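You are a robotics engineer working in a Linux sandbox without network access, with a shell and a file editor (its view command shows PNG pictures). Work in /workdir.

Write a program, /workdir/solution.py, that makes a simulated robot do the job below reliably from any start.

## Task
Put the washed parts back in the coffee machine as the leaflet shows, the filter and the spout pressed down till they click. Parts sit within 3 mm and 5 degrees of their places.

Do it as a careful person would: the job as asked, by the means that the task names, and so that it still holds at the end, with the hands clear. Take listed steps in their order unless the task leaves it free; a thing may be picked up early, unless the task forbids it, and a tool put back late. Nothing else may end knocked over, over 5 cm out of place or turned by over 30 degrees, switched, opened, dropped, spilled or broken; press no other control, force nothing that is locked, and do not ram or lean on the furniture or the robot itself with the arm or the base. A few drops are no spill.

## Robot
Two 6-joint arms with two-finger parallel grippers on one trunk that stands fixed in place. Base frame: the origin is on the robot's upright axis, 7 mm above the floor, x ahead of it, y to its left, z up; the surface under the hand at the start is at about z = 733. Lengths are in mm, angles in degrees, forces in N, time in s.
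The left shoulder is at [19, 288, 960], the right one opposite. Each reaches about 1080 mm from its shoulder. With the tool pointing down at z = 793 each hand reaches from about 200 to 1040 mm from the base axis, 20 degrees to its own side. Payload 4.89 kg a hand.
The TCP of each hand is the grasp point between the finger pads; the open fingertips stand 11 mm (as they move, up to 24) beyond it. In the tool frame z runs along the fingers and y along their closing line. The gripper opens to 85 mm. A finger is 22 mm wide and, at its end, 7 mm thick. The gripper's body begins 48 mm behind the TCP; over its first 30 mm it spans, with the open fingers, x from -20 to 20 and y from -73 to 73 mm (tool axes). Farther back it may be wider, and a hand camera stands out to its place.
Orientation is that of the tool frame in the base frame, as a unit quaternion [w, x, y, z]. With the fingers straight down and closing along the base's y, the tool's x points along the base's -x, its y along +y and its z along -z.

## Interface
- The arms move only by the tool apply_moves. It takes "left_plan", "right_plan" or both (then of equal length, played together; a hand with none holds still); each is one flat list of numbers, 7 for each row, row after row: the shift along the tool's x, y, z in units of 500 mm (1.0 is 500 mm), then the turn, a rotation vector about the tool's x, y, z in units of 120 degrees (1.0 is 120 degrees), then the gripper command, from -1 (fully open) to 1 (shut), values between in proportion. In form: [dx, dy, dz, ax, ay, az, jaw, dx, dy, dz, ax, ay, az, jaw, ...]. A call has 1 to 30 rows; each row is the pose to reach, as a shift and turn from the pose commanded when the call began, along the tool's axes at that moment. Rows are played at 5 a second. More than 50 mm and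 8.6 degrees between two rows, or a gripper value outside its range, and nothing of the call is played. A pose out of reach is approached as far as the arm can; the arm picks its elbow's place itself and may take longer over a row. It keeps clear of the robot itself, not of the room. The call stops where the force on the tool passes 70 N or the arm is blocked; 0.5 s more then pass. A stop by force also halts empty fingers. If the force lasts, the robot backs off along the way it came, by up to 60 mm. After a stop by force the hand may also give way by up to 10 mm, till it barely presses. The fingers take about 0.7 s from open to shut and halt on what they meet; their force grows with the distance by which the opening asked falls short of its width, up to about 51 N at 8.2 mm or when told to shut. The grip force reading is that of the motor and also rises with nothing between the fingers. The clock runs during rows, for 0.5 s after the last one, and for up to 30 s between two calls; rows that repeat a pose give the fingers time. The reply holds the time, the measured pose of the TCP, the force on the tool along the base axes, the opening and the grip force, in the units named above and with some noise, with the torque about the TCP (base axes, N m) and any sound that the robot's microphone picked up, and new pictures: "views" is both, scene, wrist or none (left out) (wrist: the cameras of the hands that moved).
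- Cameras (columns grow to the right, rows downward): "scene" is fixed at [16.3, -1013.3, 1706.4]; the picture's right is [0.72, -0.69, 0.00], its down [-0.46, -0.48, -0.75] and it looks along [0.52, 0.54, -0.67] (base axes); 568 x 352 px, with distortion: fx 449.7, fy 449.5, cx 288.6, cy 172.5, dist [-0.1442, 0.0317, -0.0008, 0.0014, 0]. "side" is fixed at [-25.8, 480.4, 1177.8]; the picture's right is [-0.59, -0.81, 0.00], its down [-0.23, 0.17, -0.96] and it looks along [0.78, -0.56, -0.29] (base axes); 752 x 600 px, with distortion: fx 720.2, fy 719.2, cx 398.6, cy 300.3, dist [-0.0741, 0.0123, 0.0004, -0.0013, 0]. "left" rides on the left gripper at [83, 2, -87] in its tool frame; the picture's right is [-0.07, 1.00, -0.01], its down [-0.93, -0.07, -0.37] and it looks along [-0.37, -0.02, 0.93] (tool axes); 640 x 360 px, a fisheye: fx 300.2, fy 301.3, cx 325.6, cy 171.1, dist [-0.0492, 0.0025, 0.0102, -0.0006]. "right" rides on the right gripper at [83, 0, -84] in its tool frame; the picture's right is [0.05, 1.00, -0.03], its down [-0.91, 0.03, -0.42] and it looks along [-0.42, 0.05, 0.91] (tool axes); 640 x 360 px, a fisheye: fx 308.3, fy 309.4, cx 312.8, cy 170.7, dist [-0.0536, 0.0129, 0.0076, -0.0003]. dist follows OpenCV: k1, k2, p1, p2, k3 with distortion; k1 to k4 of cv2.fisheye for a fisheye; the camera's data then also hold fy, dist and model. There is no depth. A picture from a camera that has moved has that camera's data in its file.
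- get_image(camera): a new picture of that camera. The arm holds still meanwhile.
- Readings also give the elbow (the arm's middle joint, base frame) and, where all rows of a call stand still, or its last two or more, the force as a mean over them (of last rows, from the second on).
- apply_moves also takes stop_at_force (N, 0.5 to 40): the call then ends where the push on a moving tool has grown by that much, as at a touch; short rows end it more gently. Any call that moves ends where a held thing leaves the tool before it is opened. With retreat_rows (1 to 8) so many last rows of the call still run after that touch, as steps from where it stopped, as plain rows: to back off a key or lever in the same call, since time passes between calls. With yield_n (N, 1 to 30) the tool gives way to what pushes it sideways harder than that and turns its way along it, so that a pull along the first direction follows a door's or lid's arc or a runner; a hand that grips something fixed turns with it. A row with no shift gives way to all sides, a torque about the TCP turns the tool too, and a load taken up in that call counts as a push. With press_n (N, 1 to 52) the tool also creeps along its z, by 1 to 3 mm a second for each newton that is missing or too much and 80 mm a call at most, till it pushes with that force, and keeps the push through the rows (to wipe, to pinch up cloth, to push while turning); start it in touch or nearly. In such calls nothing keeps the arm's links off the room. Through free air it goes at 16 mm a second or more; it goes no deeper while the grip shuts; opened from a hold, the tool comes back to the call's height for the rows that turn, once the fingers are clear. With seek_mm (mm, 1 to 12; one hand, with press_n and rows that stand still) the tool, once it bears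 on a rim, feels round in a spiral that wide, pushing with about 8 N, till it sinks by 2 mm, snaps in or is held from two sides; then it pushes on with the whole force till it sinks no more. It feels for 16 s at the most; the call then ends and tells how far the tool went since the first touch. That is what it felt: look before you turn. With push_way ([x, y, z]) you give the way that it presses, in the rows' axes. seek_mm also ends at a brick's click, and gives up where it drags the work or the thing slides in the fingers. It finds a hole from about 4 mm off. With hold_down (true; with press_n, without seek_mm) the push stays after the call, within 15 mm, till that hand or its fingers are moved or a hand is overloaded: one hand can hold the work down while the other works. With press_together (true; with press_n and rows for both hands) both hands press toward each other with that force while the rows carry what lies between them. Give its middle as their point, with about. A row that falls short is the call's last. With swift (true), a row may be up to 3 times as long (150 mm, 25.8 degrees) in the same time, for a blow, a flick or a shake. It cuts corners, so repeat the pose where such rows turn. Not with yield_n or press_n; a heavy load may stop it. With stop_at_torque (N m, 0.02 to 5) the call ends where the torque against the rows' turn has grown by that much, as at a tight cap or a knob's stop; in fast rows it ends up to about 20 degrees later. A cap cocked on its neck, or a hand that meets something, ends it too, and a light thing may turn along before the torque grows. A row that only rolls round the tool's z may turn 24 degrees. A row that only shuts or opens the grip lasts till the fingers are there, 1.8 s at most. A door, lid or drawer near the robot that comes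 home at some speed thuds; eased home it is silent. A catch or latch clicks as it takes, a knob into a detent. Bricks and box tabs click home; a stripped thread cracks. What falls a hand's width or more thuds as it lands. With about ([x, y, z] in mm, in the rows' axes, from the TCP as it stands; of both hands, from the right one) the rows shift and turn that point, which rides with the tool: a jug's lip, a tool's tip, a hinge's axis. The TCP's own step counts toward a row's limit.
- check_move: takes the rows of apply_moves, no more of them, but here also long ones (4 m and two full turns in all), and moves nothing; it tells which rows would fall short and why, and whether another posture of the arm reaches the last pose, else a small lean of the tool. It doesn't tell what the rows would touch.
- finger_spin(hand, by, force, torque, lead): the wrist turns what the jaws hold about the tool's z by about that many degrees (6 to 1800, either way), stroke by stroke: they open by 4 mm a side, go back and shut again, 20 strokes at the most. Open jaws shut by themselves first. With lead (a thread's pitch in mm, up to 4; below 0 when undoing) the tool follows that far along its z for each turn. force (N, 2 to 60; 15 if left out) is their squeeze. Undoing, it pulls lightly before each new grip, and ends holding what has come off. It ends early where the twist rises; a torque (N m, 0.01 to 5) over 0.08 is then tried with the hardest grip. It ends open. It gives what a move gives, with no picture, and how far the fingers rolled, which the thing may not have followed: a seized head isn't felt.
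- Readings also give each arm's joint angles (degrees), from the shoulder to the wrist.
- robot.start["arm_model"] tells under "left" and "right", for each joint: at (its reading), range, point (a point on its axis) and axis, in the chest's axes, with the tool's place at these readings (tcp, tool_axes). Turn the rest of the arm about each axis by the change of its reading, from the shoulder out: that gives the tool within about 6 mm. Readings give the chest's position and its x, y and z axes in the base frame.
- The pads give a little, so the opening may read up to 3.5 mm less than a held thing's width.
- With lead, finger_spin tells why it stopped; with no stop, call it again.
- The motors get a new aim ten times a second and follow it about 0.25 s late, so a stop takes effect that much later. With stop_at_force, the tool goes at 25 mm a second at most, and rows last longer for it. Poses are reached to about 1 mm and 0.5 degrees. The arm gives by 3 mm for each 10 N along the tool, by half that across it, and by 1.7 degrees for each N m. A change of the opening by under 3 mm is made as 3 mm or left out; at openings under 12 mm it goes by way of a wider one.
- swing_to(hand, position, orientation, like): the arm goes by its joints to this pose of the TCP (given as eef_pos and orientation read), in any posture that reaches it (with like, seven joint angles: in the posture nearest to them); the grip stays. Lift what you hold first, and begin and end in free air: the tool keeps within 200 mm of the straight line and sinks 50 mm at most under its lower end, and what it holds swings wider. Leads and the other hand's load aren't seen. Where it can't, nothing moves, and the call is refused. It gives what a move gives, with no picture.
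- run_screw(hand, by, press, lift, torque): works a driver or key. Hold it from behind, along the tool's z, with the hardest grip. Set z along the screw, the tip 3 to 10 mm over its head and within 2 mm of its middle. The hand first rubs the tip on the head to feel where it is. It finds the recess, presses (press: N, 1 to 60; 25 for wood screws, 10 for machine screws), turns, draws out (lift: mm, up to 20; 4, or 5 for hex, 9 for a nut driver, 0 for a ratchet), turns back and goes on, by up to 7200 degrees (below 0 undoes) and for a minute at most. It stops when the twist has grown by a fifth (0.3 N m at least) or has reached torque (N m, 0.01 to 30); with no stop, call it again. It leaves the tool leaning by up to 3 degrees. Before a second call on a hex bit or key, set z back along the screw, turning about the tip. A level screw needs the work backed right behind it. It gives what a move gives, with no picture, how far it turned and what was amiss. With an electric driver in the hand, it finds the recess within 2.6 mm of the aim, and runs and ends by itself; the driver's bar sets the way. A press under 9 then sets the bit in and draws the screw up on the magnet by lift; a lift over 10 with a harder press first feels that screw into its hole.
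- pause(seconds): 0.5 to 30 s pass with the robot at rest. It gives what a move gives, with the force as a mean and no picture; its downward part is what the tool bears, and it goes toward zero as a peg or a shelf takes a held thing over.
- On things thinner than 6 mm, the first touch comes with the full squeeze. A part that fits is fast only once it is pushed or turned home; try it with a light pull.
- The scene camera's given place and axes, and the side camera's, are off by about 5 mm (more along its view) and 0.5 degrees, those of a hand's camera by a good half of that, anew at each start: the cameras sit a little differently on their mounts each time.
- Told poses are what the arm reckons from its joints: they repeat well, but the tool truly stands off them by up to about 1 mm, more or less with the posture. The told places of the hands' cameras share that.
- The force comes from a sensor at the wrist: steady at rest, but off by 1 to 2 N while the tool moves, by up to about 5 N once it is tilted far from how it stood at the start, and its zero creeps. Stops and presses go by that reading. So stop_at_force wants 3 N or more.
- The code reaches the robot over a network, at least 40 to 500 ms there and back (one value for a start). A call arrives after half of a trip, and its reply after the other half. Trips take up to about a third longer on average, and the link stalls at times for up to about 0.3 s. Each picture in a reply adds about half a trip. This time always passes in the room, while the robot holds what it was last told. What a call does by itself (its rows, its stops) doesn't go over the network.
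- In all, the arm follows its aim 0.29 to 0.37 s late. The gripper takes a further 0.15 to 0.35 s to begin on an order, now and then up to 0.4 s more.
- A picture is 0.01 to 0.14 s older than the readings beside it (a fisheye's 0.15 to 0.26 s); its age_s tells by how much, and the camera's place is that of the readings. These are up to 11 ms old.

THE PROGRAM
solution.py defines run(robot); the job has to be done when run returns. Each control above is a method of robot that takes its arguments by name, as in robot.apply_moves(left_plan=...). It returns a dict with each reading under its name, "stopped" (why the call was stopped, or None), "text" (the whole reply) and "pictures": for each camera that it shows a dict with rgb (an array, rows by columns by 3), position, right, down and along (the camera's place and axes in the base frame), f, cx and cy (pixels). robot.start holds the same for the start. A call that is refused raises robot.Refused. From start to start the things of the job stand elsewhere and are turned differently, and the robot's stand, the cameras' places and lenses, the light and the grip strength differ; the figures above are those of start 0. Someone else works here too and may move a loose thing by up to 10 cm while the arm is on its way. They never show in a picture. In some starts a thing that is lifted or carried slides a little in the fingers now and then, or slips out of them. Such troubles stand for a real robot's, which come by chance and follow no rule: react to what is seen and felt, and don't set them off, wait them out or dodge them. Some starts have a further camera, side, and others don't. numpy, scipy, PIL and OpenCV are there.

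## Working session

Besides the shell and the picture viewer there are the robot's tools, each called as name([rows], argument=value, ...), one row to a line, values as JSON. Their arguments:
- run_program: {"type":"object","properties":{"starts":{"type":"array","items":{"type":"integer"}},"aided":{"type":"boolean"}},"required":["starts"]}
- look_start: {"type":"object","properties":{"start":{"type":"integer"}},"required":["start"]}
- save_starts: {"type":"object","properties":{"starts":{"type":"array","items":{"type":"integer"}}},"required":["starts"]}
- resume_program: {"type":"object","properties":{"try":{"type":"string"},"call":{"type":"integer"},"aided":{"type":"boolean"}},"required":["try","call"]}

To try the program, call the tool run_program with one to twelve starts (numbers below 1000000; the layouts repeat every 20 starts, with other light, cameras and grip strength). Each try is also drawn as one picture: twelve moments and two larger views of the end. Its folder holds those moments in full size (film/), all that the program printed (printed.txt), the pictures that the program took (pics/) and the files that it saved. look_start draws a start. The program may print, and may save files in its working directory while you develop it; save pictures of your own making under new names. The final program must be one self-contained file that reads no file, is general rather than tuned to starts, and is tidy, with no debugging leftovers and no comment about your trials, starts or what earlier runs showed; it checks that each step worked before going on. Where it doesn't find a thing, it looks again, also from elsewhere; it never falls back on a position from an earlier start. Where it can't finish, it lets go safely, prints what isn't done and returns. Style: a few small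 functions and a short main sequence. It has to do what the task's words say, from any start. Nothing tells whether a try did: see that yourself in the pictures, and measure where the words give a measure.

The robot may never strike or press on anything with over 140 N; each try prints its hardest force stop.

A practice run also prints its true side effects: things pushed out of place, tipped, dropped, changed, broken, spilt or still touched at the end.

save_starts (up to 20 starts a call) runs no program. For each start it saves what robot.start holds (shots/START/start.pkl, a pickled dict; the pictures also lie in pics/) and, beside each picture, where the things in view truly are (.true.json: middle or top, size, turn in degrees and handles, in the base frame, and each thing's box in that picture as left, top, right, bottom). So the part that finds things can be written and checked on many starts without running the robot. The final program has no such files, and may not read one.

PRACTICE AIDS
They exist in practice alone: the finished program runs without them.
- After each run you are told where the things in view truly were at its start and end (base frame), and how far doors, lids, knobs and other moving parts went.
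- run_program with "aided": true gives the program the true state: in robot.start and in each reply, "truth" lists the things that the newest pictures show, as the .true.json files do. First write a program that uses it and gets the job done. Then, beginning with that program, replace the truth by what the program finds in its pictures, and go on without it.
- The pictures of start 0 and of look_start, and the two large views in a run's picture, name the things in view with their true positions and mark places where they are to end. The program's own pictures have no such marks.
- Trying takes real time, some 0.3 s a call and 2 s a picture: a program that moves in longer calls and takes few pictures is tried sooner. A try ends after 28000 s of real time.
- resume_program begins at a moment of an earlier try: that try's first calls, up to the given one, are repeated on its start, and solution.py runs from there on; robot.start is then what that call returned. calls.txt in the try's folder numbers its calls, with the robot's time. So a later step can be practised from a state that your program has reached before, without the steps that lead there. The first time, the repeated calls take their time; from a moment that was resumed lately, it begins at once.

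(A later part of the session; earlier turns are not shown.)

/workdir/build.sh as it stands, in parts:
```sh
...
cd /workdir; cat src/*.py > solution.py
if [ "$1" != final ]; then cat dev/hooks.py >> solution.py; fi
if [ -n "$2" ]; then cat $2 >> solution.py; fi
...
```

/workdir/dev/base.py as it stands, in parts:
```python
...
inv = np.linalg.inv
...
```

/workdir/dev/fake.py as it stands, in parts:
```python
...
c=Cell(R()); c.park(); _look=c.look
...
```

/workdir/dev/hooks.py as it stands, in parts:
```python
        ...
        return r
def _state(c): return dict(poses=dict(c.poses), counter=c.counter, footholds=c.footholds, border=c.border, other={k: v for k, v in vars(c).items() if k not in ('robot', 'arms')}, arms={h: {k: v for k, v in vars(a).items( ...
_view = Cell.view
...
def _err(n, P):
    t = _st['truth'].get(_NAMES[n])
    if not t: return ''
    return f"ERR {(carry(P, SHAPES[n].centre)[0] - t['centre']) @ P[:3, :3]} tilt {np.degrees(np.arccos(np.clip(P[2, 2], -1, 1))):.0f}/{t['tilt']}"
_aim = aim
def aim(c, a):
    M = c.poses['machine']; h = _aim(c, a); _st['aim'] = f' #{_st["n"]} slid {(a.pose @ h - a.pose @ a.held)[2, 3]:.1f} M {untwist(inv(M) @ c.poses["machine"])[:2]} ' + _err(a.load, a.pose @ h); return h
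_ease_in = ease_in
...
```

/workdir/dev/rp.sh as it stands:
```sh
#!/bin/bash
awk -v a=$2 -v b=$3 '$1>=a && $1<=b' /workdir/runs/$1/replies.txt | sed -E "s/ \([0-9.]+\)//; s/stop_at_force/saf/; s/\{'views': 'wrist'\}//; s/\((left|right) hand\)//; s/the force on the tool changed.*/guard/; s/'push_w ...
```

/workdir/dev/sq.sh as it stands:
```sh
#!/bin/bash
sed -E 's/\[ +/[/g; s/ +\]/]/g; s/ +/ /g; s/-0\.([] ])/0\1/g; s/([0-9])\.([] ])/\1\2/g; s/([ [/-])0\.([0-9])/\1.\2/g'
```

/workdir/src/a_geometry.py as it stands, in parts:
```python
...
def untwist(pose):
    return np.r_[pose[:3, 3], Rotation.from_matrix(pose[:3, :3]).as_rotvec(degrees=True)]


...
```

```bash
cd /workdir && cat src/f_robot.py src/h_handling.py src/i_main.py
```

```text
# ---------------------------------------------------------------- moving

ROW_UNITS = np.repeat([500, 120], 3)
PARKED = {hand: shift([330, 600 * side, 1130]) @ turn(Z, -25 * side) @ turn(Y, -25) @ POINTING_DOWN
          for hand, side in SIDE.items()}


def camera_pose(picture):
    pose = shift(picture['position'])
    pose[:3, :3] = Rotation.from_matrix(np.transpose([picture[k] for k in ('right', 'down', 'along')])).as_matrix()
    return pose


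def rows_between(start, end, step, angle):
    change = untwist(inv(start) @ end)
    return max(norm(change[:3]) / step, norm(change[3:]) / angle)


def rows_along(poses, step, angle, ease=1):
    """Poses along a chain, at most step and angle apart, that gather and lose speed over so many rows."""
    marks = np.cumsum([0, *(rows_between(a, b, step, angle) + 1e-6 for a, b in zip(poses, poses[1:]))])
    speeds = np.convolve(np.ones(int(marks[-1]) + 1), np.ones(min(int(marks[-1]) + 1, ease)))
    places = np.interp(speeds.cumsum() / speeds.sum(), marks / marks[-1], range(len(poses))) - 1e-9
    return [poses[k] @ twist((place - k) * untwist(inv(poses[k]) @ poses[k + 1])) for place, k in zip(places, places.astype(int))]


class Arm:
    """One arm. While it holds a part, load is its name and held its pose in the tool's frame."""

    def __init__(self, robot, hand):
        self.robot, self.hand, self.reply = robot, hand, robot.start
        self.opening, self.load, self.held = self.width, None, None
        self.camera_error, self.clicks = np.eye(4), 0
        self.mount = inv(self.pose) @ camera_pose(robot.start['pictures'].get(hand) or self.picture())

    def reading(self, name):
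        return self.reply[f'{self.hand}_{name}']

    @property
    def pose(self):
        axes = Rotation.from_quat(np.roll(self.reading('orientation'), -1))
        return twist(np.r_[self.reading('eef_pos'), axes.as_rotvec(degrees=True)])

    @property
    def width(self):
        return int(np.clip(round(self.reading('grip_width')), 0, 85))

    def play(self, poses, **options):
        """Move the tool through the poses, and tell whether something stopped it."""
        for first in range(0, len(poses), 26):
            batch = rows_along([self.pose, poses[first]], 48, 8) + poses[first + 1:first + 26]
            rows = [[*untwist(inv(self.pose) @ pose) / ROW_UNITS, 1 - self.opening / 42.5] for pose in batch + batch[-1:] * 2]
            try:
                self.reply = self.robot.apply_moves(**{f'{self.hand}_plan': np.ravel(rows).round(7).tolist()}, **options)
            except self.robot.Refused as refusal:
                raise Trouble(refusal)
            self.clicks += any(f'heard: {sound}' in self.reply['text'] for sound in ('snap', 'click'))
            if self.load and 'left the tool' in str(self.reply['stopped']):
                name, self.load = self.load, None
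                raise Lost(name, carry(self.pose @ self.held, SHAPES[name].centre)[0])
            if self.reply['stopped']:
                return True
        return False

    def slide(self, target, step=5, force=8, **options):
        """Go straight to a pose, and tell whether the tool met something on the way."""
        return self.play(rows_along([self.pose, target], step, 3), stop_at_force=force, **options)

    def follow(self, legs):
        """Go along the legs of a way, slower with a load."""
        poses = [self.pose]
        for leg in legs:
            poses += rows_along([poses[-1], *leg], 20 if self.load else 46, 7.5, 3)
        if self.play(poses[1:]) or norm((self.pose - poses[-1])[:3, 3]) > 8:
            raise Trouble(f'the {self.hand} arm was held up')

    def press(self, way, force, **options):
        return self.play([self.pose] * 4, press_n=force, push_way=(way @ self.pose[:3, :3]).tolist(), **options)

    def grip(self, opening):
        self.opening = min(opening, 85)
        self.play([self.pose] * 2)

    def picture(self):
        self.play([self.pose], views='wrist')
        return self.reply['pictures'][self.hand]


class Cell(Scene):
    """The scene with the robot in it."""

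    def __init__(self, robot):
        super().__init__()
        self.robot, self.arms = robot, {hand: Arm(robot, hand) for hand in SIDE}

    @property
    def clicks(self):
        return sum(arm.clicks for arm in self.arms.values())

    def travel(self, arm, target):
        """Take a hand and its load to a pose through free air, with the other arm out of the way."""
        other = self.arms[OTHER[arm.hand]]
        if target is not PARKED[arm.hand] and norm(other.pose - PARKED[other.hand]) > 10:
            self.travel(other, PARKED[other.hand])
        if arm.load:
            shape = SHAPES[arm.load]
            balls = np.vstack([hand_balls(arm.width), np.pad(carry(arm.held, shape.points[::3]), ((0, 0), (0, 1)))])
            arm.follow(low_route(self, arm.hand, arm.pose, target, balls, carry(arm.held, shape.centre)[0]))
        else:
            arm.follow(route(self, arm.hand, arm.pose, target, np.vstack([hand_balls(arm.width), hand_balls(arm.opening)])))

    def nearest_arm(self, place):
        return min(self.arms.values(), key=lambda arm: norm(arm.pose[:3, 3] - place))

    def park(self):
        for arm in self.arms.values():
            self.travel(arm, PARKED[arm.hand])

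    def view(self, arm):
        picture = arm.picture()
        hands = [(finger_shape(each.width), each.pose) for each in self.arms.values()]
        return View(picture, arm.hand, camera_pose(picture) @ arm.camera_error, hands)

    def stance(self, arm, eye, target):
        """A free tool pose at which the hand's camera looks from eye to target, or None."""
        tools = shift(eye) @ aligned(Z, unit(target - eye)) @ turn(Z, np.arange(0, 360, 10)) @ inv(arm.mount)
        joints = joint_angles(arm.hand, tools)
        tools, joints = tools[joint_margin(joints) > 8], joints[joint_margin(joints) > 8]
        balls = np.vstack([hand_balls(85), hand_balls(arm.opening)])
        tools = tools[self.clearance(*arm_balls(arm.hand, joints, balls)) > ROOMY - 1]
        return min(tools, key=itemgetter((2, 2)), default=None)

    def view_from(self, arm, tool):
        self.travel(arm, tool)
        arm.opening = 85
        return self.view(arm)

    def look(self, arm, eye, target):
        """A view of target from as near to eye as the arm can bring its camera."""
        inward = unit((SHOULDER * [1, SIDE[arm.hand], 1] - eye) * [1, 1, 0])
        for back, up in sorted(product(range(0, 400, 25), range(0, 200, 25)), key=norm):
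            tool = self.stance(arm, eye + back * inward + up * Z, target)
            if tool is not None:
                return self.view_from(arm, tool)
        raise Trouble('no place to look from')

    def look_round(self, arm, points, distance, count, *but):
        """Views of some points, from directions that show many of them and differ widely."""
        middle, choices = points.mean(0), []
        for bearing, slant, further in product(range(0, 360, 30), (15, 35, 55), (1, 1.4, 2)):
            way = (turn(Z, bearing) @ turn(Y, slant))[:3, 2]
            tool = self.stance(arm, middle + further * distance * way, middle)
            if tool is not None:
                shown = in_sight(middle + further * distance * way, points, self.things(*but)).mean()
                choices.append((way, tool, (shown + .1) / further))
        ways, tools, merits = map(np.array, zip(*choices))
        novelty = 1
        for _ in range(count):
            novelty = np.minimum(novelty, norm(ways - unit((arm.pose @ arm.mount)[:3, 3] - middle), axis=1))
            effort = np.array([rows_between(arm.pose, tool, 46, 7.8) for tool in tools])
            yield self.view_from(arm, tools[(merits * novelty / (40 + effort)).argmax()])


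# ---------------------------------------------------------------- handling

AT_REST = (2.5, 2.5, .7, .3, .3, 3)
SLIPPED = (.6, .6, 3, 1, 1, .7)
IN_SEAT = (.5, .5, .01, .01, .01, .5)
ASKEW = (2.5, 2.5, 3, 6, 6, 6)


def touch(cell, name, point, forces=()):
    """Set shut fingertips down on a point of a thing and press with each force in turn till it clicks; gives the
    height at which they came to bear."""
    choices = [Grasp(pad_pose((0, 0, 0, 0, 0), lean, flip, on_corner=True), 0, 0)
               for lean, flip in product(range(0, 60, 5), (0, 180))]
    poses = shift(point) @ turn(Z, np.arange(0, 360, 10))
    station = Station(choices, poses, LIFT @ poses, slack=0)
    station.check(cell, name, .5)
    side, index, k = np.unravel_index(station.costs.argmin(), station.costs.shape)
    if np.isinf(station.costs.min()):
        raise Trouble(f'no way to press on the {name}')
    arm, tool, clicks = cell.arms[list(SIDE)[side]], poses[k] @ choices[index].pose, cell.clicks
    arm.opening = 0
    cell.travel(arm, LIFT @ tool)
    arm.slide(shift(5 * Z) @ tool) or arm.slide(shift(-10 * Z) @ tool, 1, 3)
    height = (arm.pose @ inv(choices[index].pose))[2, 3]
    for force in forces:
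        if cell.clicks == clicks:
            arm.press(-Z, force)
    arm.slide(LIFT @ LIFT @ arm.pose, force=30)
    return height


def confirm(cell, name, pose, views):
    """The pose of a loose part as the views show it; the last one has to bear it out."""
    shape, things = SHAPES[name], cell.things(name)
    pose = best_fit(shape, pose, views, things, AT_REST)
    if likeness(shape, pose, views[-1:], things) < SEEN:
        raise Lost(name, cell.middle(name))
    cell.poses[name] = pose
    return pose


def pick(cell, arm, name, grasp, pose):
    """Close in on a part, making sure at each stage that it is still there, and grip it."""
    arm.opening = min(85, grasp.width + 16)
    cell.travel(arm, pose @ grasp.pose @ BACK_OFF)
    view = cell.view(arm)
    tool = confirm(cell, name, pose, [view]) @ grasp.pose
    try:
        if arm.slide(tool @ shift(-35 * Z)) or arm.slide(tool, force=6):
            raise Lost(name, cell.middle(name))
        tool = confirm(cell, name, pose, [view, cell.view(arm)]) @ grasp.pose
        arm.slide(tool)
        arm.grip(0)
        if abs(arm.width - grasp.width) > min(4, grasp.width - 1):
            raise Lost(name, cell.middle(name))
    except Trouble:
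        arm.grip(max(arm.width + 6, grasp.width + 16))
        arm.slide(arm.pose @ BACK_OFF, force=30)
        raise
    arm.load, arm.held = name, twist(untwist(inv(arm.pose) @ tool) * [1, 0, 1, 0, 1, 0]) @ inv(grasp.pose)
    cell.seated.discard(name)
    del cell.poses[name]


def bring(cell, arm, pose):
    """Lift the load and carry it to a pose."""
    arm.slide(LIFT @ arm.pose, force=20)
    cell.travel(arm, pose @ inv(arm.held))


def release(cell, arm, pose, slack):
    cell.poses[arm.load], arm.load = pose, None
    arm.grip(max(arm.width + slack, 12))
    arm.slide(arm.pose @ BACK_OFF, force=20)


def set_down(cell, arm, pose):
    """Put the load on the counter."""
    bring(cell, arm, LIFT @ pose)
    arm.slide(shift(-6 * Z) @ pose @ inv(arm.held), 1, 3)
    release(cell, arm, pose, 16)


def aim(cell, arm, gripped):
    """Take a view, and see in it where the machine stands and whether the load has slid since it was gripped."""
    view, shape, firm = cell.view(arm), SHAPES[arm.load], arm.pose @ gripped
    cell.follow_machine([view], 1.5, [(shape, firm)])
    slid = best_fit(shape, shift(-4 * Z) @ firm, [view], cell.things(), SLIPPED, shift(arm.pose[:3, 3]))
    gain = likeness(shape, slid, [view], cell.things()) - likeness(shape, firm, [view], cell.things())
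    arm.held = inv(arm.pose) @ (slid if gain > .03 else firm)


def ease_in(arm, target, out, depth):
    """Move the load into its seat, feeling for the way if need be. Tell whether it is within the seat's depth; one
    that is felt to be held in may seem to stand prouder, as it can have slid in the fingers."""
    def proud():
        return (arm.pose @ arm.held - target)[:3, 3] @ out

    beyond = shift(-(proud() + 4) * out) @ arm.pose
    if out @ Z < .5:
        arm.slide(beyond, 2, 4.5, yield_n=2)
        return proud() < 4
    arm.slide(beyond, 2, 7)
    held_in = proud() > 2 and arm.press(-out, 10, seek_mm=4)
    return proud() < max(depth - 3, 8 if held_in else 2)


def withdraw(arm, pose, out):
    """Draw the load straight out of its seat, and take it to a pose before it."""
    short = (pose - arm.pose @ arm.held)[:3, 3] @ out
    if short > 5:
        arm.slide(shift((short - 5) * out) @ arm.pose, force=20)
        arm.slide(pose @ inv(arm.held))


def seat(cell, arm, pose):
    """Bring the load to its seat by eye, and ease it in by feel."""
    name, part, gripped, axes = arm.load, PARTS[arm.load], arm.held, cell.poses['machine'][:3, :3]
    entry, mouth = np.array([part.entry, part.mouth]) @ axes.T - (pose - cell.goal(name))[:3, 3]
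    out, local = axes @ unit(np.array(part.mouth)).round(), inv(cell.poses['machine']) @ pose
    if cell.misfit(name, arm.pose @ arm.held)[0] > 12:
        bring(cell, arm, shift(entry) @ pose)
    for higher in (0, 3, -3):
        withdraw(arm, shift(entry) @ cell.poses['machine'] @ local, out)
        aim(cell, arm, gripped)
        target = cell.poses['machine'] @ local
        arm.slide(shift(mouth + 11 * out + higher * Z) @ target @ inv(arm.held), force=5)
        if ease_in(arm, target, out, mouth @ out):
            cell.seated.add(name)
            return release(cell, arm, cell.goal(name), 7)
    withdraw(arm, shift(entry) @ target, out)
    raise Trouble(f'the {name} does not go in')


def sits(cell, name, views):
    """Whether the views show a part in its seat; its pose is set to what they show."""
    cell.follow_machine(views, 4)
    shape, goal, things = SHAPES[name], cell.goal(name), cell.things(name)
    seen = best_fit(shape, goal, views, things, ASKEW)
    if likeness(shape, seen, views, things) < .25:
        raise Lost(name, cell.middle(name))
    well = np.less(cell.misfit(name, seen), (3, 4.5)).all()
    cell.poses[name] = fit(shape, goal, views, things, IN_SEAT, reaches=(3, 2)) if well else seen
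    return well


def inspect(cell, name):
    """Whether a part sits in its seat, seen from three sides, and from more where these leave a doubt."""
    arm = cell.nearest_arm(cell.middle(name))
    views = [cell.view(arm)]
    for view in cell.look_round(arm, carry(cell.goal(name), SHAPES[name].points), 170, 4, name):
        views.append(view)
        if len(views) % 2 and sits(cell, name, views):
            return True
    return False


# ---------------------------------------------------------------- the job

def move(cell, name):
    """Take a part one step toward its seat; where that fails, put it back."""
    if name == 'spout' and name not in cell.seated:
        tell_ends(cell)
    hand, grasp, taken, put, final = plan(cell, name)
    arm = cell.arms[hand]
    pick(cell, arm, name, grasp, taken)
    try:
        (seat if final else set_down)(cell, arm, put)
    finally:
        if arm.load:
            set_down(cell, arm, taken)


def install(cell, name):
    """Work on a part till it is seen in its seat and, if it has to, is heard to click."""
    place, clicks, button = cell.poses['machine'][:3, 3], cell.clicks, PARTS[name].button
    for _ in range(14):
        try:
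            if name not in cell.poses:
                search(cell, name, place)
            if name in cell.seated and inspect(cell, name):
                if button and cell.clicks == clicks:
                    touch(cell, name, carry(cell.poses[name], np.array(button))[0], (20, 35, 50))
                if not button or cell.clicks > clicks:
                    return
            move(cell, name)
        except Lost as lost:
            print(lost)
            place = lost.place
            cell.poses.pop(name, None)
            cell.seated.discard(name)
        except Trouble as trouble:
            print(trouble)
    raise Trouble(f'the {name} could not be put in')


def run(robot):
    cell = Cell(robot)
    survey(cell)
    for name in PARTS:
        try:
            install(cell, name)
        except Trouble as trouble:
            print('GIVEN UP', trouble)
            break
    cell.park()
```

```bash
cd /workdir && cat dev/fake.py dev/ed.py dev/off.py dev/ev.sh dev/sv.py && python3 - <<'E'
import re
p='dev/hooks.py'; s=open(p).read()
s=s.replace("""def aim(c, a):
    M = c.poses['machine']; h = _aim(c, a); _st['aim'] = f' #{_st["n"]} slid {(a.pose @ h - a.pose @ a.held)[2, 3]:.1f} M {untwist(inv(M) @ c.poses["machine"])[:2]} ' + _err(a.load, a.pose @ h); return h""",
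"""def aim(c, a, g):
    M = c.poses['machine']; _aim(c, a, g); h = a.held; _st['aim'] = f' #{_st["n"]} slid {(a.pose @ h - a.pose @ g)[2, 3]:.1f} M {untwist(inv(M) @ c.poses["machine"])[:2]} ' + _err(a.load, a.pose @ h)""")
s=s.replace("if k not in ('robot', 'arms')}","if k not in ('robot', 'arms', 'view_from', 'tour_views', 'views')}")
open(p,'w').write(s)
E
./build.sh dev dev/dr.py
```

```text
"""kinematic stand-in: replays the survey pictures, just to catch coding errors"""
from off import *
import os
s=int(sys.argv[1]); d,V,M=calibrated(s)
class R:
    class Refused(Exception): pass
    start=pickle.load(open(f'/workdir/shots/{s}/start.pkl','rb')); st=dict(start); n=0; rows=0
    def apply_moves(s,**k):
        h='left' if 'left_plan' in k else 'right'; rows=np.reshape(k[h+'_plan'],(-1,7)); assert len(rows)<=30 and np.isfinite(rows).all()
        P=np.array([np.eye(4),*twist(rows[:,:6]*ROW_UNITS)]); D=np.array([untwist(inv(a)@b) for a,b in zip(P,P[1:])])
        assert norm(D[:,:3],axis=1).max()<50 and norm(D[:,3:],axis=1).max()<8.6,(norm(D[:,:3],axis=1).max(),norm(D[:,3:],axis=1).max())
        T=B.read_pose(s.st,h)@P[-1]; s.st=dict(s.st); s.st[h+'_eef_pos']=T[:3,3]; s.st[h+'_orientation']=np.roll(Rotation.from_matrix(T[:3,:3]).as_quat(),1); s.st['stopped']=None; s.st['text']=''
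        s.st[h+'_grip_width']=(1-rows[-1,6])*42.5; R.n+=1; R.rows+=len(rows)
        return s.st
c=Cell(R()); c.park(); _look=c.look
def lk(arm,eye,t):
    v=_look(arm,eye,t); print((arm.pose@arm.mount)[:3,3].round()-eye.round(),end=''); return v
c.look=lk; tour(c,facing(M[:3,3])); c.poses['machine']=M; c.counter=M[2,3]+10; touch(c,'machine',carry(M,MACHINE_TOP)[0]); print(R.n,R.rows/5)
import glob
def F(k): return glob.glob(f'/workdir/src/{k}_*.py')[0] if len(k)==1 else '/workdir/'+k
def sub(k,a,b):
    f=F(k); s=open(f).read(); assert s.count(a)==1,(f,s.count(a),a); open(f,'w').write(s.replace(a,b))
def between(k,a,b,new):
    """replace from the start of a up to the start of b (None: end of file)"""
    f=F(k); s=open(f).read(); i=s.index(a); j=len(s) if b is None else s.index(b,i+1); open(f,'w').write(s[:i]+new+s[j:])
"""offline helpers: load src as a module, survey data as Views, truth as poses"""
import glob,pickle,sys,time
exec(''.join(open(f).read() for f in sorted(glob.glob('/workdir/src/*.py'))))
import base as B
from viz import sheet,lab,gam
NAMES=dict(bin='capsule bin',tray='drip tray',grid='cup grid',tank='water tank',filter='water filter',tank_lid='tank lid',jug='milk frother jug',whisk='frother whisk',frother_lid='frother lid',holder='capsule holder',spout='coffee spout',machine='coffee machine')
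def true_pose(n,t):
    R=turn(Z,t['yaw'])@turn(Y,t['tilt']); return shift(t['centre'])@R@shift(-SHAPES[n].centre)
def survey_data(s):
    d=pickle.load(open(glob.glob(f'/workdir/runs/0[01]?_start{s}/survey.pkl')[0],'rb'))
    V=[View(c,c['hand'],B.cam_pose(c),[(finger_shape(85),c['tool']),(finger_shape(85),c['other'])]) for c in d['pics']]
    return d,V
def yaw_of(T): return np.degrees(np.arctan2(T[1,0],T[0,0]))
def draw(v,items,size=360,pad=14,things=()):
    uv=[v.outline(s,T,things)[1] for s,T in items]; u2=v.project(carry(items[0][1],items[0][0].points)).clip(0,[640,360])
    m=(u2.min(0)+u2.max(0))/2; k=size/(np.ptp(u2,axis=0).max()+2*pad)
    im=cv2.warpAffine(gam(v.picture['rgb']),np.c_[np.eye(2)*k,size/2-m*k],(size,size),flags=cv2.INTER_CUBIC)
    for u,col in zip(uv,[(0,255,0),(255,0,0),(255,255,0),(0,255,255)]*9):
        for p in (u-m)*k+size/2: cv2.circle(im,tuple(int(round(x*16)) for x in np.clip(p,-999,9999)),9,col,-1,cv2.LINE_AA,4)
    return im
np.set_printoptions(precision=2,suppress=True,linewidth=200)
def calibrated(s):
    d,V=survey_data(s); M,err=pickle.load(open(f'/workdir/dev/cal_{s}.pkl','rb'))
    for v in V: v.pose=v.pose@err[v.hand]
    return d,V,M
def load_view(run,k):
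    d=pickle.load(open(glob.glob(f'/workdir/runs/{run}/v{k:04d}.pkl')[0],'rb'))
    return d,View(d['pic'],d['hand'],d['pose'],[(finger_shape(w),T) for w,T in d['tools'].values()])
def scene_from(d):
    sc=Scene(); vars(sc).update(d['other']); sc.poses=dict(d['poses']); return sc
class FakeArm(Arm):
    pose=None; width=None
    def __init__(s,d,h): vars(s).update(d['arms'][h]); s.width,s.pose=d['tools'][h]
def cell_from(d):
    c=Cell.__new__(Cell); Scene.__init__(c); vars(c).update(d['other']); c.poses=dict(d['poses']); c.arms={h:FakeArm(d,h) for h in SIDE}; return c
#!/bin/bash
# only the eventful lines of logs
for d in /workdir/runs/$1; do echo "== ${d##*/}"; awk '/^#/{h=$0; p=0; next} /^ sits|heard: snap|^survey.*set\(\)|^  ends/{next} /^ #.* in  \[/{next} /^ #.* in SEEK/{s++; next} {if(!p&&h)print h; p=1; if($0!=l)print; l=$0} END{print "seeks",s+0}' $d/log.txt | sed -E 's/stopped in row [0-9]+ \((left|right) hand\): the held thing left.*/DROP]/; s/ real .*//' | /workdir/dev/sq.sh | cut -c1-${2:-150} | head -${3:-40}; done
"""sv.py RUN scale call call ... : saved views with the believed outlines (green; load in red)"""
from off import *
ims=[]; z=float(sys.argv[2])
for k in map(int,sys.argv[3:]):
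    d,v=load_view(sys.argv[1],abs(k)); im=cv2.resize(gam(v.picture['rgb'],.6),None,fx=z,fy=z,interpolation=cv2.INTER_CUBIC)
    it=[(SHAPES[n],T,(0,255,0)) for n,T in d['poses'].items()]+[(SHAPES[a['load']],d['tools'][h][1]@a['held'],(255,0,0)) for h,a in d['arms'].items() if a['load']]
    for S,T,col in it*(k>0):
        for p in (v.outline(S,T,[x[:2] for x in it if x[0] is not S])[1]+.5)*z-.5: cv2.circle(im,tuple(int(round(x*16)) for x in p),int(4*z),col,-1,cv2.LINE_AA,4)
    ims.append(lab(im,f"{k} {d['who'][-24:]}"))
sheet(ims,max(1,min(len(ims),int(3/z))),'a.png')
```

run_program(starts=[102,103,110,112,113,116,217,218], aided=true)

```text
start 102: the program ran to its end; ended at 1665 s after 514 calls; force stops 0; side effects: none; picture: runs/023_start102/film.png
truly, at the start (base frame, mm): capsule bin middle [666.0, 10.0, 783.0], turned 179.0 degrees; drip tray middle [678.0, -113.0, 760.0], turned 0.0 degrees; cup grid middle [807.0, -249.0, 757.0], turned 10.0 degrees; water tank middle [841.0, -362.0, 812.0], turned -79.0 degrees; tank lid middle [959.0, -193.0, 757.0], turned 70.0 degrees; milk frother jug middle [787.0, 303.0, 789.0], turned 164.0 degrees; frother whisk middle [704.0, 225.0, 782.0], turned -114.0 degrees; frother lid middle [954.0, 340.0, 764.0], turned 154.0 degrees; capsule holder middle [679.0, 338.0, 775.0], turned 147.0 degrees; water filter middle [694.0, 416.0, 766.0], turned -171.0 degrees; coffee spout middle [958.0, -342.0, 770.0], turned -161.0 degrees
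truly, at the end (base frame, mm): capsule bin middle [875.0, 12.0, 805.0], turned -84.0 degrees; drip tray middle [780.0, 3.0, 766.0], turned 96.0 degrees; cup grid middle [780.0, 3.0, 779.0], turned 96.0 degrees; water tank middle [923.0, -77.0, 822.0], turned -84.0 degrees; tank lid middle [903.0, -192.0, 757.0], turned 100.0 degrees; milk frother jug middle [903.0, 135.0, 811.0], turned -84.0 degrees; frother whisk middle [891.0, 120.0, 815.0], turned 70.0 degrees; frother lid middle [864.0, 335.0, 764.0], turned 67.0 degrees; capsule holder middle [789.0, 65.0, 763.0], turned -70.0 degrees; water filter middle [945.0, -133.0, 766.0], turned -87.0 degrees; coffee spout middle [696.0, 109.0, 767.0], turned 109.0 degrees; coffee machine middle [856.0, 18.0, 830.0], turned -84.0 degrees; blind roller middle [235.0, -735.0, 777.0], turned -175.0 degrees; orange tin lid middle [664.0, 540.0, 756.0], turned -70.0 degrees; roller rest middle [235.0, -735.0, 755.0], turned -175.0 degrees; spring plug middle [489.0, -735.0, 775.0], turned -175.0 degrees

start 103: the program ran to its end; ended at 1365 s after 458 calls; force stops 0; side effects: coffee spout on the floor; picture: runs/023_start103/film.png
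truly, at the start (base frame, mm): capsule bin middle [648.0, -258.0, 765.0], turned 3.0 degrees; drip tray middle [715.0, -344.0, 742.0], turned -20.0 degrees; cup grid middle [701.0, -463.0, 738.0], turned 115.0 degrees; water tank middle [723.0, -568.0, 793.0], turned 139.0 degrees; tank lid middle [854.0, -395.0, 738.0], turned -105.0 degrees; milk frother jug middle [927.0, 173.0, 771.0], turned -143.0 degrees; frother whisk middle [1043.0, -110.0, 764.0], turned 165.0 degrees; frother lid middle [681.0, 12.0, 746.0], turned 71.0 degrees; capsule holder middle [859.0, 286.0, 757.0], turned -126.0 degrees; water filter middle [585.0, -385.0, 748.0], turned 161.0 degrees; coffee spout middle [855.0, 63.0, 752.0], turned 78.0 degrees
truly, at the end (base frame, mm):

start 110: the program ran to its end; ended at 1596 s after 504 calls; force stops 0; side effects: coffee holder on the floor; picture: runs/023_start110/film.png
truly, at the start (base frame, mm): capsule bin middle [953.0, 271.0, 771.0], turned -109.0 degrees; drip tray middle [843.0, 330.0, 748.0], turned 85.0 degrees; cup grid middle [930.0, -323.0, 744.0], turned 94.0 degrees; water tank middle [741.0, -514.0, 799.0], turned 18.0 degrees; tank lid middle [802.0, -345.0, 744.0], turned 174.0 degrees; milk frother jug middle [871.0, 161.0, 777.0], turned 131.0 degrees; frother whisk middle [704.0, 315.0, 770.0], turned 47.0 degrees; frother lid middle [759.0, -201.0, 752.0], turned 120.0 degrees; capsule holder middle [642.0, 219.0, 763.0], turned 17.0 degrees; water filter middle [640.0, -227.0, 754.0], turned 59.0 degrees; coffee spout middle [679.0, 79.0, 758.0], turned 52.0 degrees; coffee machine middle [860.0, -59.0, 818.0], turned -78.0 degrees
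truly, at the end (base frame, mm): capsule bin middle [879.0, -62.0, 793.0], turned -77.0 degrees; drip tray middle [787.0, -83.0, 754.0], turned 102.0 degrees; cup grid middle [787.0, -83.0, 766.0], turned 103.0 degrees; water tank middle [938.0, -146.0, 809.0], turned 102.0 degrees; tank lid middle [960.0, -256.0, 744.0], turned -50.0 degrees; milk frother jug middle [892.0, 64.0, 799.0], turned -77.0 degrees; frother whisk middle [848.0, 159.0, 748.0], turned 150.0 degrees; frother lid middle [811.0, 1.0, 755.0], turned 82.0 degrees; capsule holder middle [397.0, 236.0, 16.0], turned 43.0 degrees; water filter middle [1038.0, -312.0, 754.0], turned 2.0 degrees; coffee spout middle [702.0, 42.0, 755.0], turned -94.0 degrees; coffee machine middle [860.0, -59.0, 818.0], turned -78.0 degrees; blind roller middle [219.0, -778.0, 765.0], turned -178.0 degrees; spring plug middle [473.0, -787.0, 762.0], turned -178.0 degrees; roller rest middle [219.0, -778.0, 742.0], turned -178.0 degrees

start 112: the program ran to its end; ended at 1609 s after 553 calls; force stops 0; side effects: coffee spout on the floor; picture: runs/023_start112/film.png
truly, at the start (base frame, mm): capsule bin middle [751.0, 82.0, 766.0], turned -94.0 degrees; drip tray middle [648.0, -425.0, 743.0], turned 136.0 degrees; cup grid middle [712.0, -284.0, 740.0], turned 111.0 degrees; water tank middle [926.0, 108.0, 795.0], turned 96.0 degrees; tank lid middle [880.0, -350.0, 740.0], turned -54.0 degrees; milk frother jug middle [842.0, -610.0, 772.0], turned -131.0 degrees; frother whisk middle [914.0, 286.0, 765.0], turned 10.0 degrees; frother lid middle [780.0, 236.0, 747.0], turned -147.0 degrees; capsule holder middle [722.0, 312.0, 758.0], turned -179.0 degrees; water filter middle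 [782.0, -363.0, 749.0], turned 104.0 degrees; coffee spout middle [689.0, -96.0, 753.0], turned -10.0 degrees
truly, at the end (base frame, mm): capsule bin middle [889.0, -126.0, 788.0], turned -96.0 degrees; drip tray middle [794.0, -116.0, 749.0], turned 84.0 degrees; cup grid middle [794.0, -116.0, 762.0], turned 84.0 degrees; water tank middle [918.0, -224.0, 805.0], turned 84.0 degrees; tank lid middle [882.0, -330.0, 740.0], turned -85.0 degrees; milk frother jug middle [941.0, -12.0, 794.0], turned -97.0 degrees; frother whisk middle [827.0, 271.0, 743.0], turned 33.0 degrees; frother lid middle [883.0, 61.0, 747.0], turned -72.0 degrees; capsule holder middle [786.0, -55.0, 756.0], turned 75.0 degrees; water filter middle [986.0, -356.0, 749.0], turned 2.0 degrees; coffee spout middle [204.0, -237.0, 10.0], turned -100.0 degrees; coffee machine middle [872.0, -117.0, 813.0], turned -96.0 degrees; orange tin lid middle [845.0, 404.0, 739.0], turned -112.0 degrees; short divider middle [935.0, 424.0, 756.0], turned -76.0 degrees; spring plug middle [371.0, -821.0, 758.0], turned 157.0 degrees; blind roller middle [131.0, -736.0, 760.0], turned 174.0 degrees

start 113: the program ran to its end; ended at 1588 s after 541 calls; force stops 0; side effects: none; picture: runs/023_start113/film.png
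truly, at the start (base frame, mm): capsule bin middle [714.0, 211.0, 766.0], turned 85.0 degrees; drip tray middle [879.0, -536.0, 743.0], turned -60.0 degrees; cup grid middle [874.0, -364.0, 739.0], turned 55.0 degrees; water tank middle [932.0, -265.0, 794.0], turned -68.0 degrees; tank lid middle [744.0, -298.0, 739.0], turned -49.0 degrees; milk frother jug middle [956.0, 367.0, 772.0], turned -129.0 degrees; frother whisk middle [738.0, 355.0, 765.0], turned -47.0 degrees; frother lid middle [823.0, 336.0, 747.0], turned 88.0 degrees; capsule holder middle [839.0, 241.0, 758.0], turned -41.0 degrees; water filter middle [761.0, -423.0, 749.0], turned -173.0 degrees; coffee spout middle [710.0, 80.0, 753.0], turned -81.0 degrees; orange tin lid middle [751.0, 517.0, 739.0], turned -112.0 degrees; blue tin lid middle [790.0, 593.0, 739.0], turned -72.0 degrees
truly, at the end (base frame, mm): capsule bin middle [771.0, 9.0, 766.0], turned -71.0 degrees; drip tray middle [792.0, -74.0, 749.0], turned -77.0 degrees; cup grid middle [792.0, -74.0, 761.0], turned 103.0 degrees; water tank middle [944.0, -134.0, 804.0], turned -77.0 degrees; tank lid middle [959.0, -227.0, 739.0], turned -52.0 degrees; milk frother jug middle [894.0, 74.0, 794.0], turned -76.0 degrees; frother whisk middle [849.0, 176.0, 743.0], turned -179.0 degrees; frother lid middle [935.0, 162.0, 747.0], turned 59.0 degrees; capsule holder middle [787.0, 70.0, 751.0], turned 34.0 degrees; water filter middle [1055.0, -244.0, 748.0], turned 166.0 degrees; coffee spout middle [731.0, -203.0, 753.0], turned 7.0 degrees; coffee machine middle [865.0, -48.0, 813.0], turned -77.0 degrees; coffee machine leaflet middle [1160.0, -275.0, 864.0], turned -104.0 degrees

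start 116: the program ran to its end; ended at 1466 s after 521 calls; force stops 0; side effects: none; picture: runs/023_start116/film.png
truly, at the start (base frame, mm): capsule bin middle [745.0, 191.0, 770.0], turned -101.0 degrees; drip tray middle [730.0, -271.0, 747.0], turned 76.0 degrees; cup grid middle [890.0, 237.0, 744.0], turned 58.0 degrees; water tank middle [1018.0, 270.0, 799.0], turned -45.0 degrees; tank lid middle [825.0, -552.0, 744.0], turned 99.0 degrees; milk frother jug middle [857.0, -355.0, 776.0], turned -93.0 degrees; frother whisk middle [873.0, 152.0, 769.0], turned -69.0 degrees; frother lid middle [969.0, -408.0, 751.0], turned 148.0 degrees; capsule holder middle [760.0, 299.0, 762.0], turned -110.0 degrees; water filter middle [670.0, -402.0, 753.0], turned -115.0 degrees; coffee spout middle [701.0, 35.0, 757.0], turned -176.0 degrees
truly, at the end (base frame, mm): capsule bin middle [898.0, -100.0, 792.0], turned -102.0 degrees; drip tray middle [805.0, -81.0, 753.0], turned 78.0 degrees; cup grid middle [805.0, -81.0, 766.0], turned 78.0 degrees; water tank middle [916.0, -201.0, 809.0], turned -102.0 degrees; tank lid middle [776.0, -298.0, 744.0], turned 87.0 degrees; milk frother jug middle [960.0, 8.0, 798.0], turned -103.0 degrees; frother whisk middle [962.0, -20.0, 803.0], turned -97.0 degrees; frother lid middle [893.0, 68.0, 764.0], turned 167.0 degrees; capsule holder middle [946.0, -94.0, 924.0], turned -100.0 degrees; water filter middle [792.0, -252.0, 753.0], turned 88.0 degrees; coffee spout middle [777.0, -9.0, 754.0], turned -81.0 degrees; coffee machine middle [882.0, -90.0, 817.0], turned -102.0 degrees; spring plug middle [403.0, -763.0, 762.0], turned 174.0 degrees; blind roller middle [153.0, -718.0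, 764.0], turned 174.0 degrees; plug rest middle [403.0, -763.0, 744.0], turned -6.0 degrees; orange tin lid middle [801.0, 452.0, 743.0], turned -115.0 degrees

start 217: the program ran to its end; ended at 665 s after 216 calls; force stops 0; side effects: none; picture: runs/023_start217/film.png
truly, at the start (base frame, mm): capsule bin middle [652.0, -28.0, 774.0], turned -67.0 degrees; drip tray middle [788.0, -341.0, 751.0], turned -157.0 degrees; cup grid middle [653.0, -300.0, 748.0], turned -35.0 degrees; water tank middle [940.0, -312.0, 803.0], turned 85.0 degrees; tank lid middle [899.0, -442.0, 748.0], turned 81.0 degrees; milk frother jug middle [1051.0, 128.0, 780.0], turned 169.0 degrees; frother whisk middle [769.0, 294.0, 773.0], turned -127.0 degrees; frother lid middle [868.0, 399.0, 755.0], turned 175.0 degrees; capsule holder middle [722.0, 328.0, 766.0], turned -112.0 degrees; water filter middle [813.0, -255.0, 757.0], turned -175.0 degrees; coffee spout middle [769.0, 173.0, 761.0], turned -36.0 degrees
truly, at the end (base frame, mm): capsule bin middle [652.0, -28.0, 774.0], turned -67.0 degrees; drip tray middle [690.0, -181.0, 751.0], turned -93.0 degrees; cup grid middle [653.0, -300.0, 748.0], turned -35.0 degrees; water tank middle [942.0, -132.0, 818.0], turned 112.0 degrees; tank lid middle [899.0, -442.0, 748.0], turned 81.0 degrees; milk frother jug middle [873.0, 84.0, 810.0], turned -56.0 degrees; frother whisk middle [769.0, 294.0, 773.0], turned -127.0 degrees; frother lid middle [868.0, 399.0, 755.0], turned 175.0 degrees; capsule holder middle [722.0, 328.0, 766.0], turned -112.0 degrees; water filter middle [813.0, -255.0, 757.0], turned -175.0 degrees; coffee spout middle [769.0, 173.0, 761.0], turned -36.0 degrees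; coffee machine middle [851.0, -57.0, 821.0], turned -68.0 degrees; coffee machine leaflet middle [1131.0, -370.0, 873.0], turned -100.0 degrees

start 218: the program ran to its end; ended at 746 s after 246 calls; force stops 0; side effects: none; picture: runs/023_start218/film.png
truly, at the start (base frame, mm): capsule bin middle [688.0, -20.0, 773.0], turned -68.0 degrees; drip tray middle [716.0, -351.0, 750.0], turned -5.0 degrees; cup grid middle [655.0, -143.0, 747.0], turned 14.0 degrees; water tank middle [888.0, -374.0, 802.0], turned -119.0 degrees; tank lid middle [668.0, -479.0, 747.0], turned 102.0 degrees; milk frother jug middle [708.0, 282.0, 779.0], turned -87.0 degrees; frother whisk middle [866.0, 214.0, 772.0], turned 73.0 degrees; frother lid middle [905.0, 70.0, 754.0], turned -111.0 degrees; capsule holder middle [993.0, 110.0, 765.0], turned 169.0 degrees; water filter middle [915.0, -516.0, 756.0], turned -100.0 degrees; coffee spout middle [699.0, 140.0, 760.0], turned 62.0 degrees; coffee machine middle [855.0, -129.0, 820.0], turned -113.0 degrees; orange tin lid middle [870.0, 391.0, 746.0], turned -120.0 degrees
truly, at the end (base frame, mm): capsule bin middle [869.0, -142.0, 795.0], turned -113.0 degrees; drip tray middle [781.0, -105.0, 756.0], turned 66.0 degrees; cup grid middle [736.0, -170.0, 747.0], turned 64.0 degrees; water tank middle [873.0, -240.0, 823.0], turned -116.0 degrees; tank lid middle [668.0, -479.0, 747.0], turned 102.0 degrees; milk frother jug middle [839.0, 39.0, 770.0], turned -129.0 degrees; frother whisk middle [866.0, 214.0, 772.0], turned 73.0 degrees; frother lid middle [905.0, 71.0, 754.0], turned -111.0 degrees; capsule holder middle [993.0, 110.0, 765.0], turned 169.0 degrees; water filter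 middle [915.0, -516.0, 756.0], turned -100.0 degrees; coffee spout middle [699.0, 140.0, 760.0], turned 62.0 degrees; coffee machine middle [855.0, -129.0, 820.0], turned -113.0 degrees; coffee machine leaflet middle [1128.0, -327.0, 872.0], turned -96.0 degrees
```

```bash
cd /workdir && for d in runs/023_*; do echo "== $d"; grep -E "DROP|  at|SKIP|Error|FAIL|ASKEW|search|not |Trace" $d/log.txt | dev/sq.sh | paste -sd' ' | sed -E 's/array//g; s/DROP/\n/g' | cut -c1-220; done
```

```text
== runs/023_start102
 #49 slid -2.0 M [.2 .8] ERR [.7 1.6 -2.4] tilt 0/0 FAIL [-.2 -78.6 1.1]  #54 slid -2.2 M [-.1 .3] ERR [-.3 1.1 -3.1] tilt 0/1 FAIL [-.3 -79 3.8] 
 #161 filter h 146.0 of 150.0  at (([187., 123., 21]), 86) 
 #227 tank_lid h 96.0 of 157.0  at (([206., 38., 8]), 0) 
 #304 whisk h 116.0 of 116.0  at (([-106., 56., 66]), 24) 
 #359 frother_lid h 116.0 of 122.0  at (([-323., 50., 15]), 0) 
 #415 holder h 121.0 of 178.0  at (([-61., -51., 14]), 145) 
 #471 spout h 178.0 of 178.0  at (([-114., -139., 18]), 90)
== runs/023_start103

 #149 filter h 146.0 of 150.0  at (([219., 93., 21]), 86)  search #197 tank_lid [845.6 -414.9 738.2] up [0 0 1] ERR [-.1 .4 .2] tilt 0/0 
 #217 tank_lid h 96.0 of 157.0  at (([221., 45., 7]), 0)  search #291 whisk [1043.6 -110.1 763.9] up [0 0 1] ERR [.6 -.1 -.1] tilt 0/0 SKIP whisk round(np.degrees(np.arccos(np.clip(-(T @ g.pose)[2, 2], -1, 1)))) 
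 #314 frother_lid h 116.0 of 122.0  at (([-111., -30., 25]), 24) 
 #370 holder h 176.0 of 178.0  at (([-88., -67., 20]), 87) 
 #428 spout h 178.0 of 178.0  at (([481., -376., -685]), 100)
== runs/023_start110

 #151 filter h 146.0 of 150.0  at (([255., 75., 17]), 90) 
 #205 tank_lid h 157.0 of 157.0  at (([207., 66., 7]), 180) 
 #282 whisk h 116.0 of 116.0  at (([-223., 45., 11]), 99)  search #334 frother_lid [691.6 -195.5 751.6] up [0 0 1] ERR [-.4 .5 -.4] tilt 0/0 
 #359 frother_lid h 122.0 of 122.0  at (([-107., 39., 117]), 0) 
 #418 holder h 146.0 of 178.0  at (([-396., -378., -721]), 90) 
 #461 spout h 128.0 of 178.0  at (([-140., -122., 18]), 90)
== runs/023_start112
 #113 slid -.0 M [0 .2] ERR [-.3 45.1 -3.7] tilt 0/47 FAIL SEEK [-.7 9 18.3]  #119 slid -3.8 M [.2 -.1] ERR [1.2 47.7 -9.5] tilt 0/50 FAIL SEEK [-.1 7.3 13.7]  #125 slid .0 M [-.1 .1] ERR [-.2 46 -5.5] tilt 0/49 FAIL SEE
 #210 filter h 112.0 of 150.0  at (([217., 150., 17]), 90) 
 #264 tank_lid h 90.0 of 157.0  at (([203., 44., 8]), 0) 
 #342 whisk h 116.0 of 116.0  at (([-389., -77., 11]), 99) 
 #399 frother_lid h 101.0 of 122.0  at (([-186., 2., 15]), 0) 
 #455 holder h 116.0 of 178.0  at (([-60., -82., 24]), 90)  search #501 spout [677.7 -98.8 752.7] up [0 0 1] ERR [-.3 -.8 -.3] tilt 0/0 
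 #523 spout h 178.0 of 178.0  at (([184., -640., -722]), 90)
== runs/023_start113
the bin is not where it was  search #48 bin [1038.7 -434 764.8] up [0 0 -1] ERR [456.6 -268.8 11.2] tilt 180/21 the bin is not where it was  search #90 bin [1056.9 -433.1 758.3] up [-1 0 0] ERR [17.7 -371.9 -388.3] tilt 
 #202 filter h 109.0 of 150.0  at (([211., -26., 18]), 90) 
 #257 tank_lid h 80.0 of 157.0  at (([197., 69., 8]), 0) 
 #333 whisk h 84.0 of 116.0  at (([-221., 43., 12]), 99) 
 #387 frother_lid h 61.0 of 122.0  at (([-189., 124., 16]), 0) 
 #443 holder h 52.0 of 178.0  at (([-111., -43., 20]), 90) 
 #497 spout h 56.0 of 178.0  at (([125., -151., 22]), 180)
== runs/023_start116
the tray is not where it was  search #61 tray [768.9 -200 747.3] up [0 0 1] ERR [0 .1 .3] tilt 0/0 
 #173 filter h 109.0 of 150.0  at (([177., -40., 18]), 90) 
 #229 tank_lid h 86.0 of 157.0  at (([218., -49., 8]), 0) 
 #306 whisk h 116.0 of 116.0  at (([-92., 74., 67]), 24) 
 #367 frother_lid h 100.0 of 122.0  at (([-164., -12., 28]), 30) 
 #423 holder h 178.0 of 178.0  at (([-17., 74., 188]), 0) 
 #479 spout h 52.0 of 178.0  at (([-64., -109., 18]), 90)
== runs/023_start217

 #62 jug h 48.0 of 48.0  at (([-131., 83., 70]), 0) 
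 #117 tank h 40.0 of 40.0  at (([121., 62., 85]), 0) 
 #172 tray h 26.0 of 34.0  at (([52., -111., 19]), 18)
== runs/023_start218

 #48 jug h 46.0 of 48.0  at (([-155., -70., 31]), 90) 
 #102 tank h 40.0 of 40.0  at (([113., 71., 85]), 0) 
 #201 grid h 46.0 of 50.0  at (([78., -82., 8]), 0)
```

```bash
cd /workdir && for s in 102 112 113; do echo == $s; grep -v "^ sits" runs/023_start$s/log.txt | dev/sq.sh | cut -c1-170 | head -16; done; grep -A8 SKIP runs/023_start103/log.txt | cut -c1-200
```

```text
== 102
survey ERR [.4 -.6 .5] tilt 0/0 counter 749.3 missing set()
#37 t116 bin left w10 tilt 10>10 [885 13 771]
 #49 slid -2.0 M [.2 .8] ERR [.7 1.6 -2.4] tilt 0/0 FAIL [-.2 -78.6 1.1]
 #54 slid -2.2 M [-.1 .3] ERR [-.3 1.1 -3.1] tilt 0/1 FAIL [-.3 -79 3.8]
 #59 slid -2.2 M [.1 .1] ERR [.5 1.7 -2.5] tilt 0/0 in [.4 .3 -2.3]
#70 t244 tray right w58 tilt 0>0 [780 3 755]
 #82 slid .0 M [-.6 -.4] ERR [.1 -.5 .2] tilt 0/0 in [-.2 -.8 .1]
#92 t322 grid right w58 tilt 0>0 [780 3 771]
 #103 slid -1.5 M [0 .2] ERR [.4 -.7 -1.4] tilt 0/0 in [.1 .4 -1.5]
#113 t393 tank right w3 tilt 10>10 [923 -78 759]
 #124 slid -.0 M [.1 .1] ERR [.2 -.2 -.5] tilt 0/0 in [0 .4 -.2]
#133 t455 filter left w34 tilt 30>60 [760 -125 749]
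#149 t518 filter right w13 tilt 20>20 [922 -78 763]
 [#161 heard: thud]
DROP #161 filter h 146.0 of 150.0
 at (array([187., 123., 21]), 86)
== 112
survey ERR [.4 .1 0] tilt 0/0 counter 731.7 missing set()
#37 t106 bin right w10 tilt 10>10 [900 -128 754]
 #47 slid .0 M [.1 .7] ERR [.4 .4 -.3] tilt 0/1 in [.4 0 1.7]
#58 t192 tray right w58 tilt 0>0 [795 -117 738]
 #70 slid .0 M [-.2 0] ERR [-.6 -1.5 -.3] tilt 0/1 in [.2 -.8 .2]
#80 t254 grid right w58 tilt 0>0 [794 -117 754]
 #91 slid .0 M [-.1 .7] ERR [-.5 -.1 -.5] tilt 0/1 in [-.1 .1 -.1]
#101 t313 tank right w3 tilt 30>30 [918 -224 742]
 #113 slid -.0 M [0 .2] ERR [-.3 45.1 -3.7] tilt 0/47 FAIL SEEK [-.7 9 18.3]
 #119 slid -3.8 M [.2 -.1] ERR [1.2 47.7 -9.5] tilt 0/50 FAIL SEEK [-.1 7.3 13.7]
 #125 slid .0 M [-.1 .1] ERR [-.2 46 -5.5] tilt 0/49 FAIL SEEK [-.2 9.4 18.6]
the tank does not go in
#137 t423 tank right w3 tilt 30>30 [918 -224 742]
the tank is not where it was
 search #139 tank [927.2 100.6 790.7] up [0 -1 0] ERR [.4 .3 .1] tilt 90/90
#151 t462 tank left w58 tilt 10>10 [817 132 791]
== 113
survey ERR [-1.1 -1 -1] tilt 0/0 counter 730.8 missing set()
#37 t102 bin left w10 tilt 10>10 [891 -40 753]
 [#48 stopped in row 11 (left hand): the held thing left the tool;]
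the bin is not where it was
 search #48 bin [1038.7 -434 764.8] up [0 0 -1] ERR [456.6 -268.8 11.2] tilt 180/21
#88 t273 bin right w55 tilt 20>20 [775 167 799]
the bin is not where it was
 search #90 bin [1056.9 -433.1 758.3] up [-1 0 0] ERR [17.7 -371.9 -388.3] tilt 90/21
no way to take the bin to its seat
no way to take the bin to its seat
no way to take the bin to its seat
no way to take the bin to its seat
no way to take the bin to its seat
no way to take the bin to its seat
no way to take the bin to its seat
no way to take the bin to its seat
SKIP whisk round(np.degrees(np.arccos(np.clip(-(T @ g.pose)[2, 2], -1, 1))))
                                                                 ~~~~~^^^^^^
  File "solution.py", line 765, in plan
    raise Trouble(f'no way to take the {name} to its seat')
<run_path>.Trouble: no way to take the whisk to its seat

#303 t919 frother_lid right w22 tilt 10>10 [903. -65. 827.]
DROP #314 frother_lid h 116.0 of 122.0
  at (array([-111.,  -30.,   25.]), 24)
```

```bash
cd /workdir && dev/rp.sh 023_start112 103 114 190; echo; dev/rp.sh 023_start103 283 292 190; grep -A3 "whisk" runs/023_start103/log.txt | head -4 | cut -c1-150; ls runs/023_start112/v01[01]* runs/023_start103/v02[89]* | xargs -n1 basename | paste -sd' '
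```

```text
103 323.7 pick/travel/follow  [895.2 76.7 907.2] F [1.0 -0.2 1.2] w 19.6 elbow 38.1
104 325.0 _v/view/picture  [895.1 76.7 907.1] F [0.8 -0.1 0.9] w 19.6 elbow 38.1
105 327.1 move/pick/slide saf: 8 [904.8 76.3 890.6] F [0.8 0.1 0.5] w 19.6 elbow 35.4
106 329.8 move/pick/slide saf: 6 [923.4 78.0 860.2] F [0.8 -0.4 0.8] w 19.6 elbow 28.4
107 331.1 _v/view/picture  [923.4 78.0 860.2] F [0.7 -0.1 0.9] w 19.6 elbow 28.4
108 332.6 move/pick/slide saf: 8 [922.8 78.3 860.1] F [0.8 -0.3 0.9] w 19.6 elbow 28.6
109 334.6 move/pick/grip  [923.3 79.3 860.1] F [1.5 -0.1 1.0] w 2.9 elbow 27.6
110 336.5 seat/bring/slide saf: 20 [923.5 79.2 875.8] F [1.0 -0.1 0.2] w 2.9 elbow 26.6
111 343.7 bring/travel/follow  [752.5 -142.9 915.8] F [0.9 0.3 -0.8] w 2.9 elbow 95.1
112 349.2 bring/travel/follow  [908.7 -257.0 900.4] F [1.1 -0.2 -0.5] w 2.9 elbow 72.9
113 350.5 _v/view/picture  [908.8 -257.1 900.3] F [0.9 0.0 0.4] w 2.9 elbow 72.9
114 351.9 move/seat/slide saf: 5 [908.4 -255.2 900.2] F [1.0 0.4 0.6] w 3.2 elbow 72.8 stopped in row 3 : guard

283 849.5 _v/view/picture  [896.0 -12.5 848.9] F [1.1 -0.1 1.0] w 84.8 elbow 52.9
284 860.0 travel/travel/follow  [342.5 606.6 1134.2] F [0.8 0.0 0.3] w 84.8 elbow 115.4
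285 861.5 travel/travel/follow  [330.3 600.1 1129.6] F [1.3 -1.1 -0.4] w 84.8 elbow 116.8
286 868.7 pick/travel/follow  [1004.4 -227.8 937.2] F [0.8 -0.5 -0.7] w 28.0 elbow 39.4
287 870.8 pick/travel/follow  [1004.1 -103.5 859.7] F [3.4 -0.9 3.7] w 28.0 elbow 32.3
288 872.2 _v/view/picture  [1004.1 -103.5 859.6] F [3.6 -0.8 3.7] w 28.0 elbow 32.3
289 873.5 _run/pick/slide saf: 8 [1006.8 -104.5 855.5] F [5.7 -0.8 0.9] w 28.0 elbow 31.3 stopped in row 3 : guard
290 875.9 _run/pick/grip  [1006.7 -104.5 855.5] F [0.9 -0.5 -1.5] w 33.9 elbow 31.1
291 879.4 _run/pick/slide saf: 30 [973.9 -97.5 899.5] F [1.4 0.0 -1.8] w 33.9 elbow 42.4
292 885.8 view_from/travel/follow  [1004.0 -115.9 918.1] F [0.7 -0.6 -1.0] w 33.9 elbow 28.9
#283 t850 whisk right w12 tilt 35>35 [903. -65. 757.]
 search #291 whisk [1043.6 -110.1  763.9] up [-0. -0.  1.] ERR [ 0.6 -0.1 -0.1] tilt 0/0
SKIP whisk round(np.degrees(np.arccos(np.clip(-(T @ g.pose)[2, 2], -1, 1))))
                                                                 ~~~~~^^^^^^
v0281.pkl v0283.pkl v0288.pkl v0294.pkl v0297.pkl v0299.pkl v0101.pkl v0104.pkl v0107.pkl v0113.pkl v0119.pkl
```

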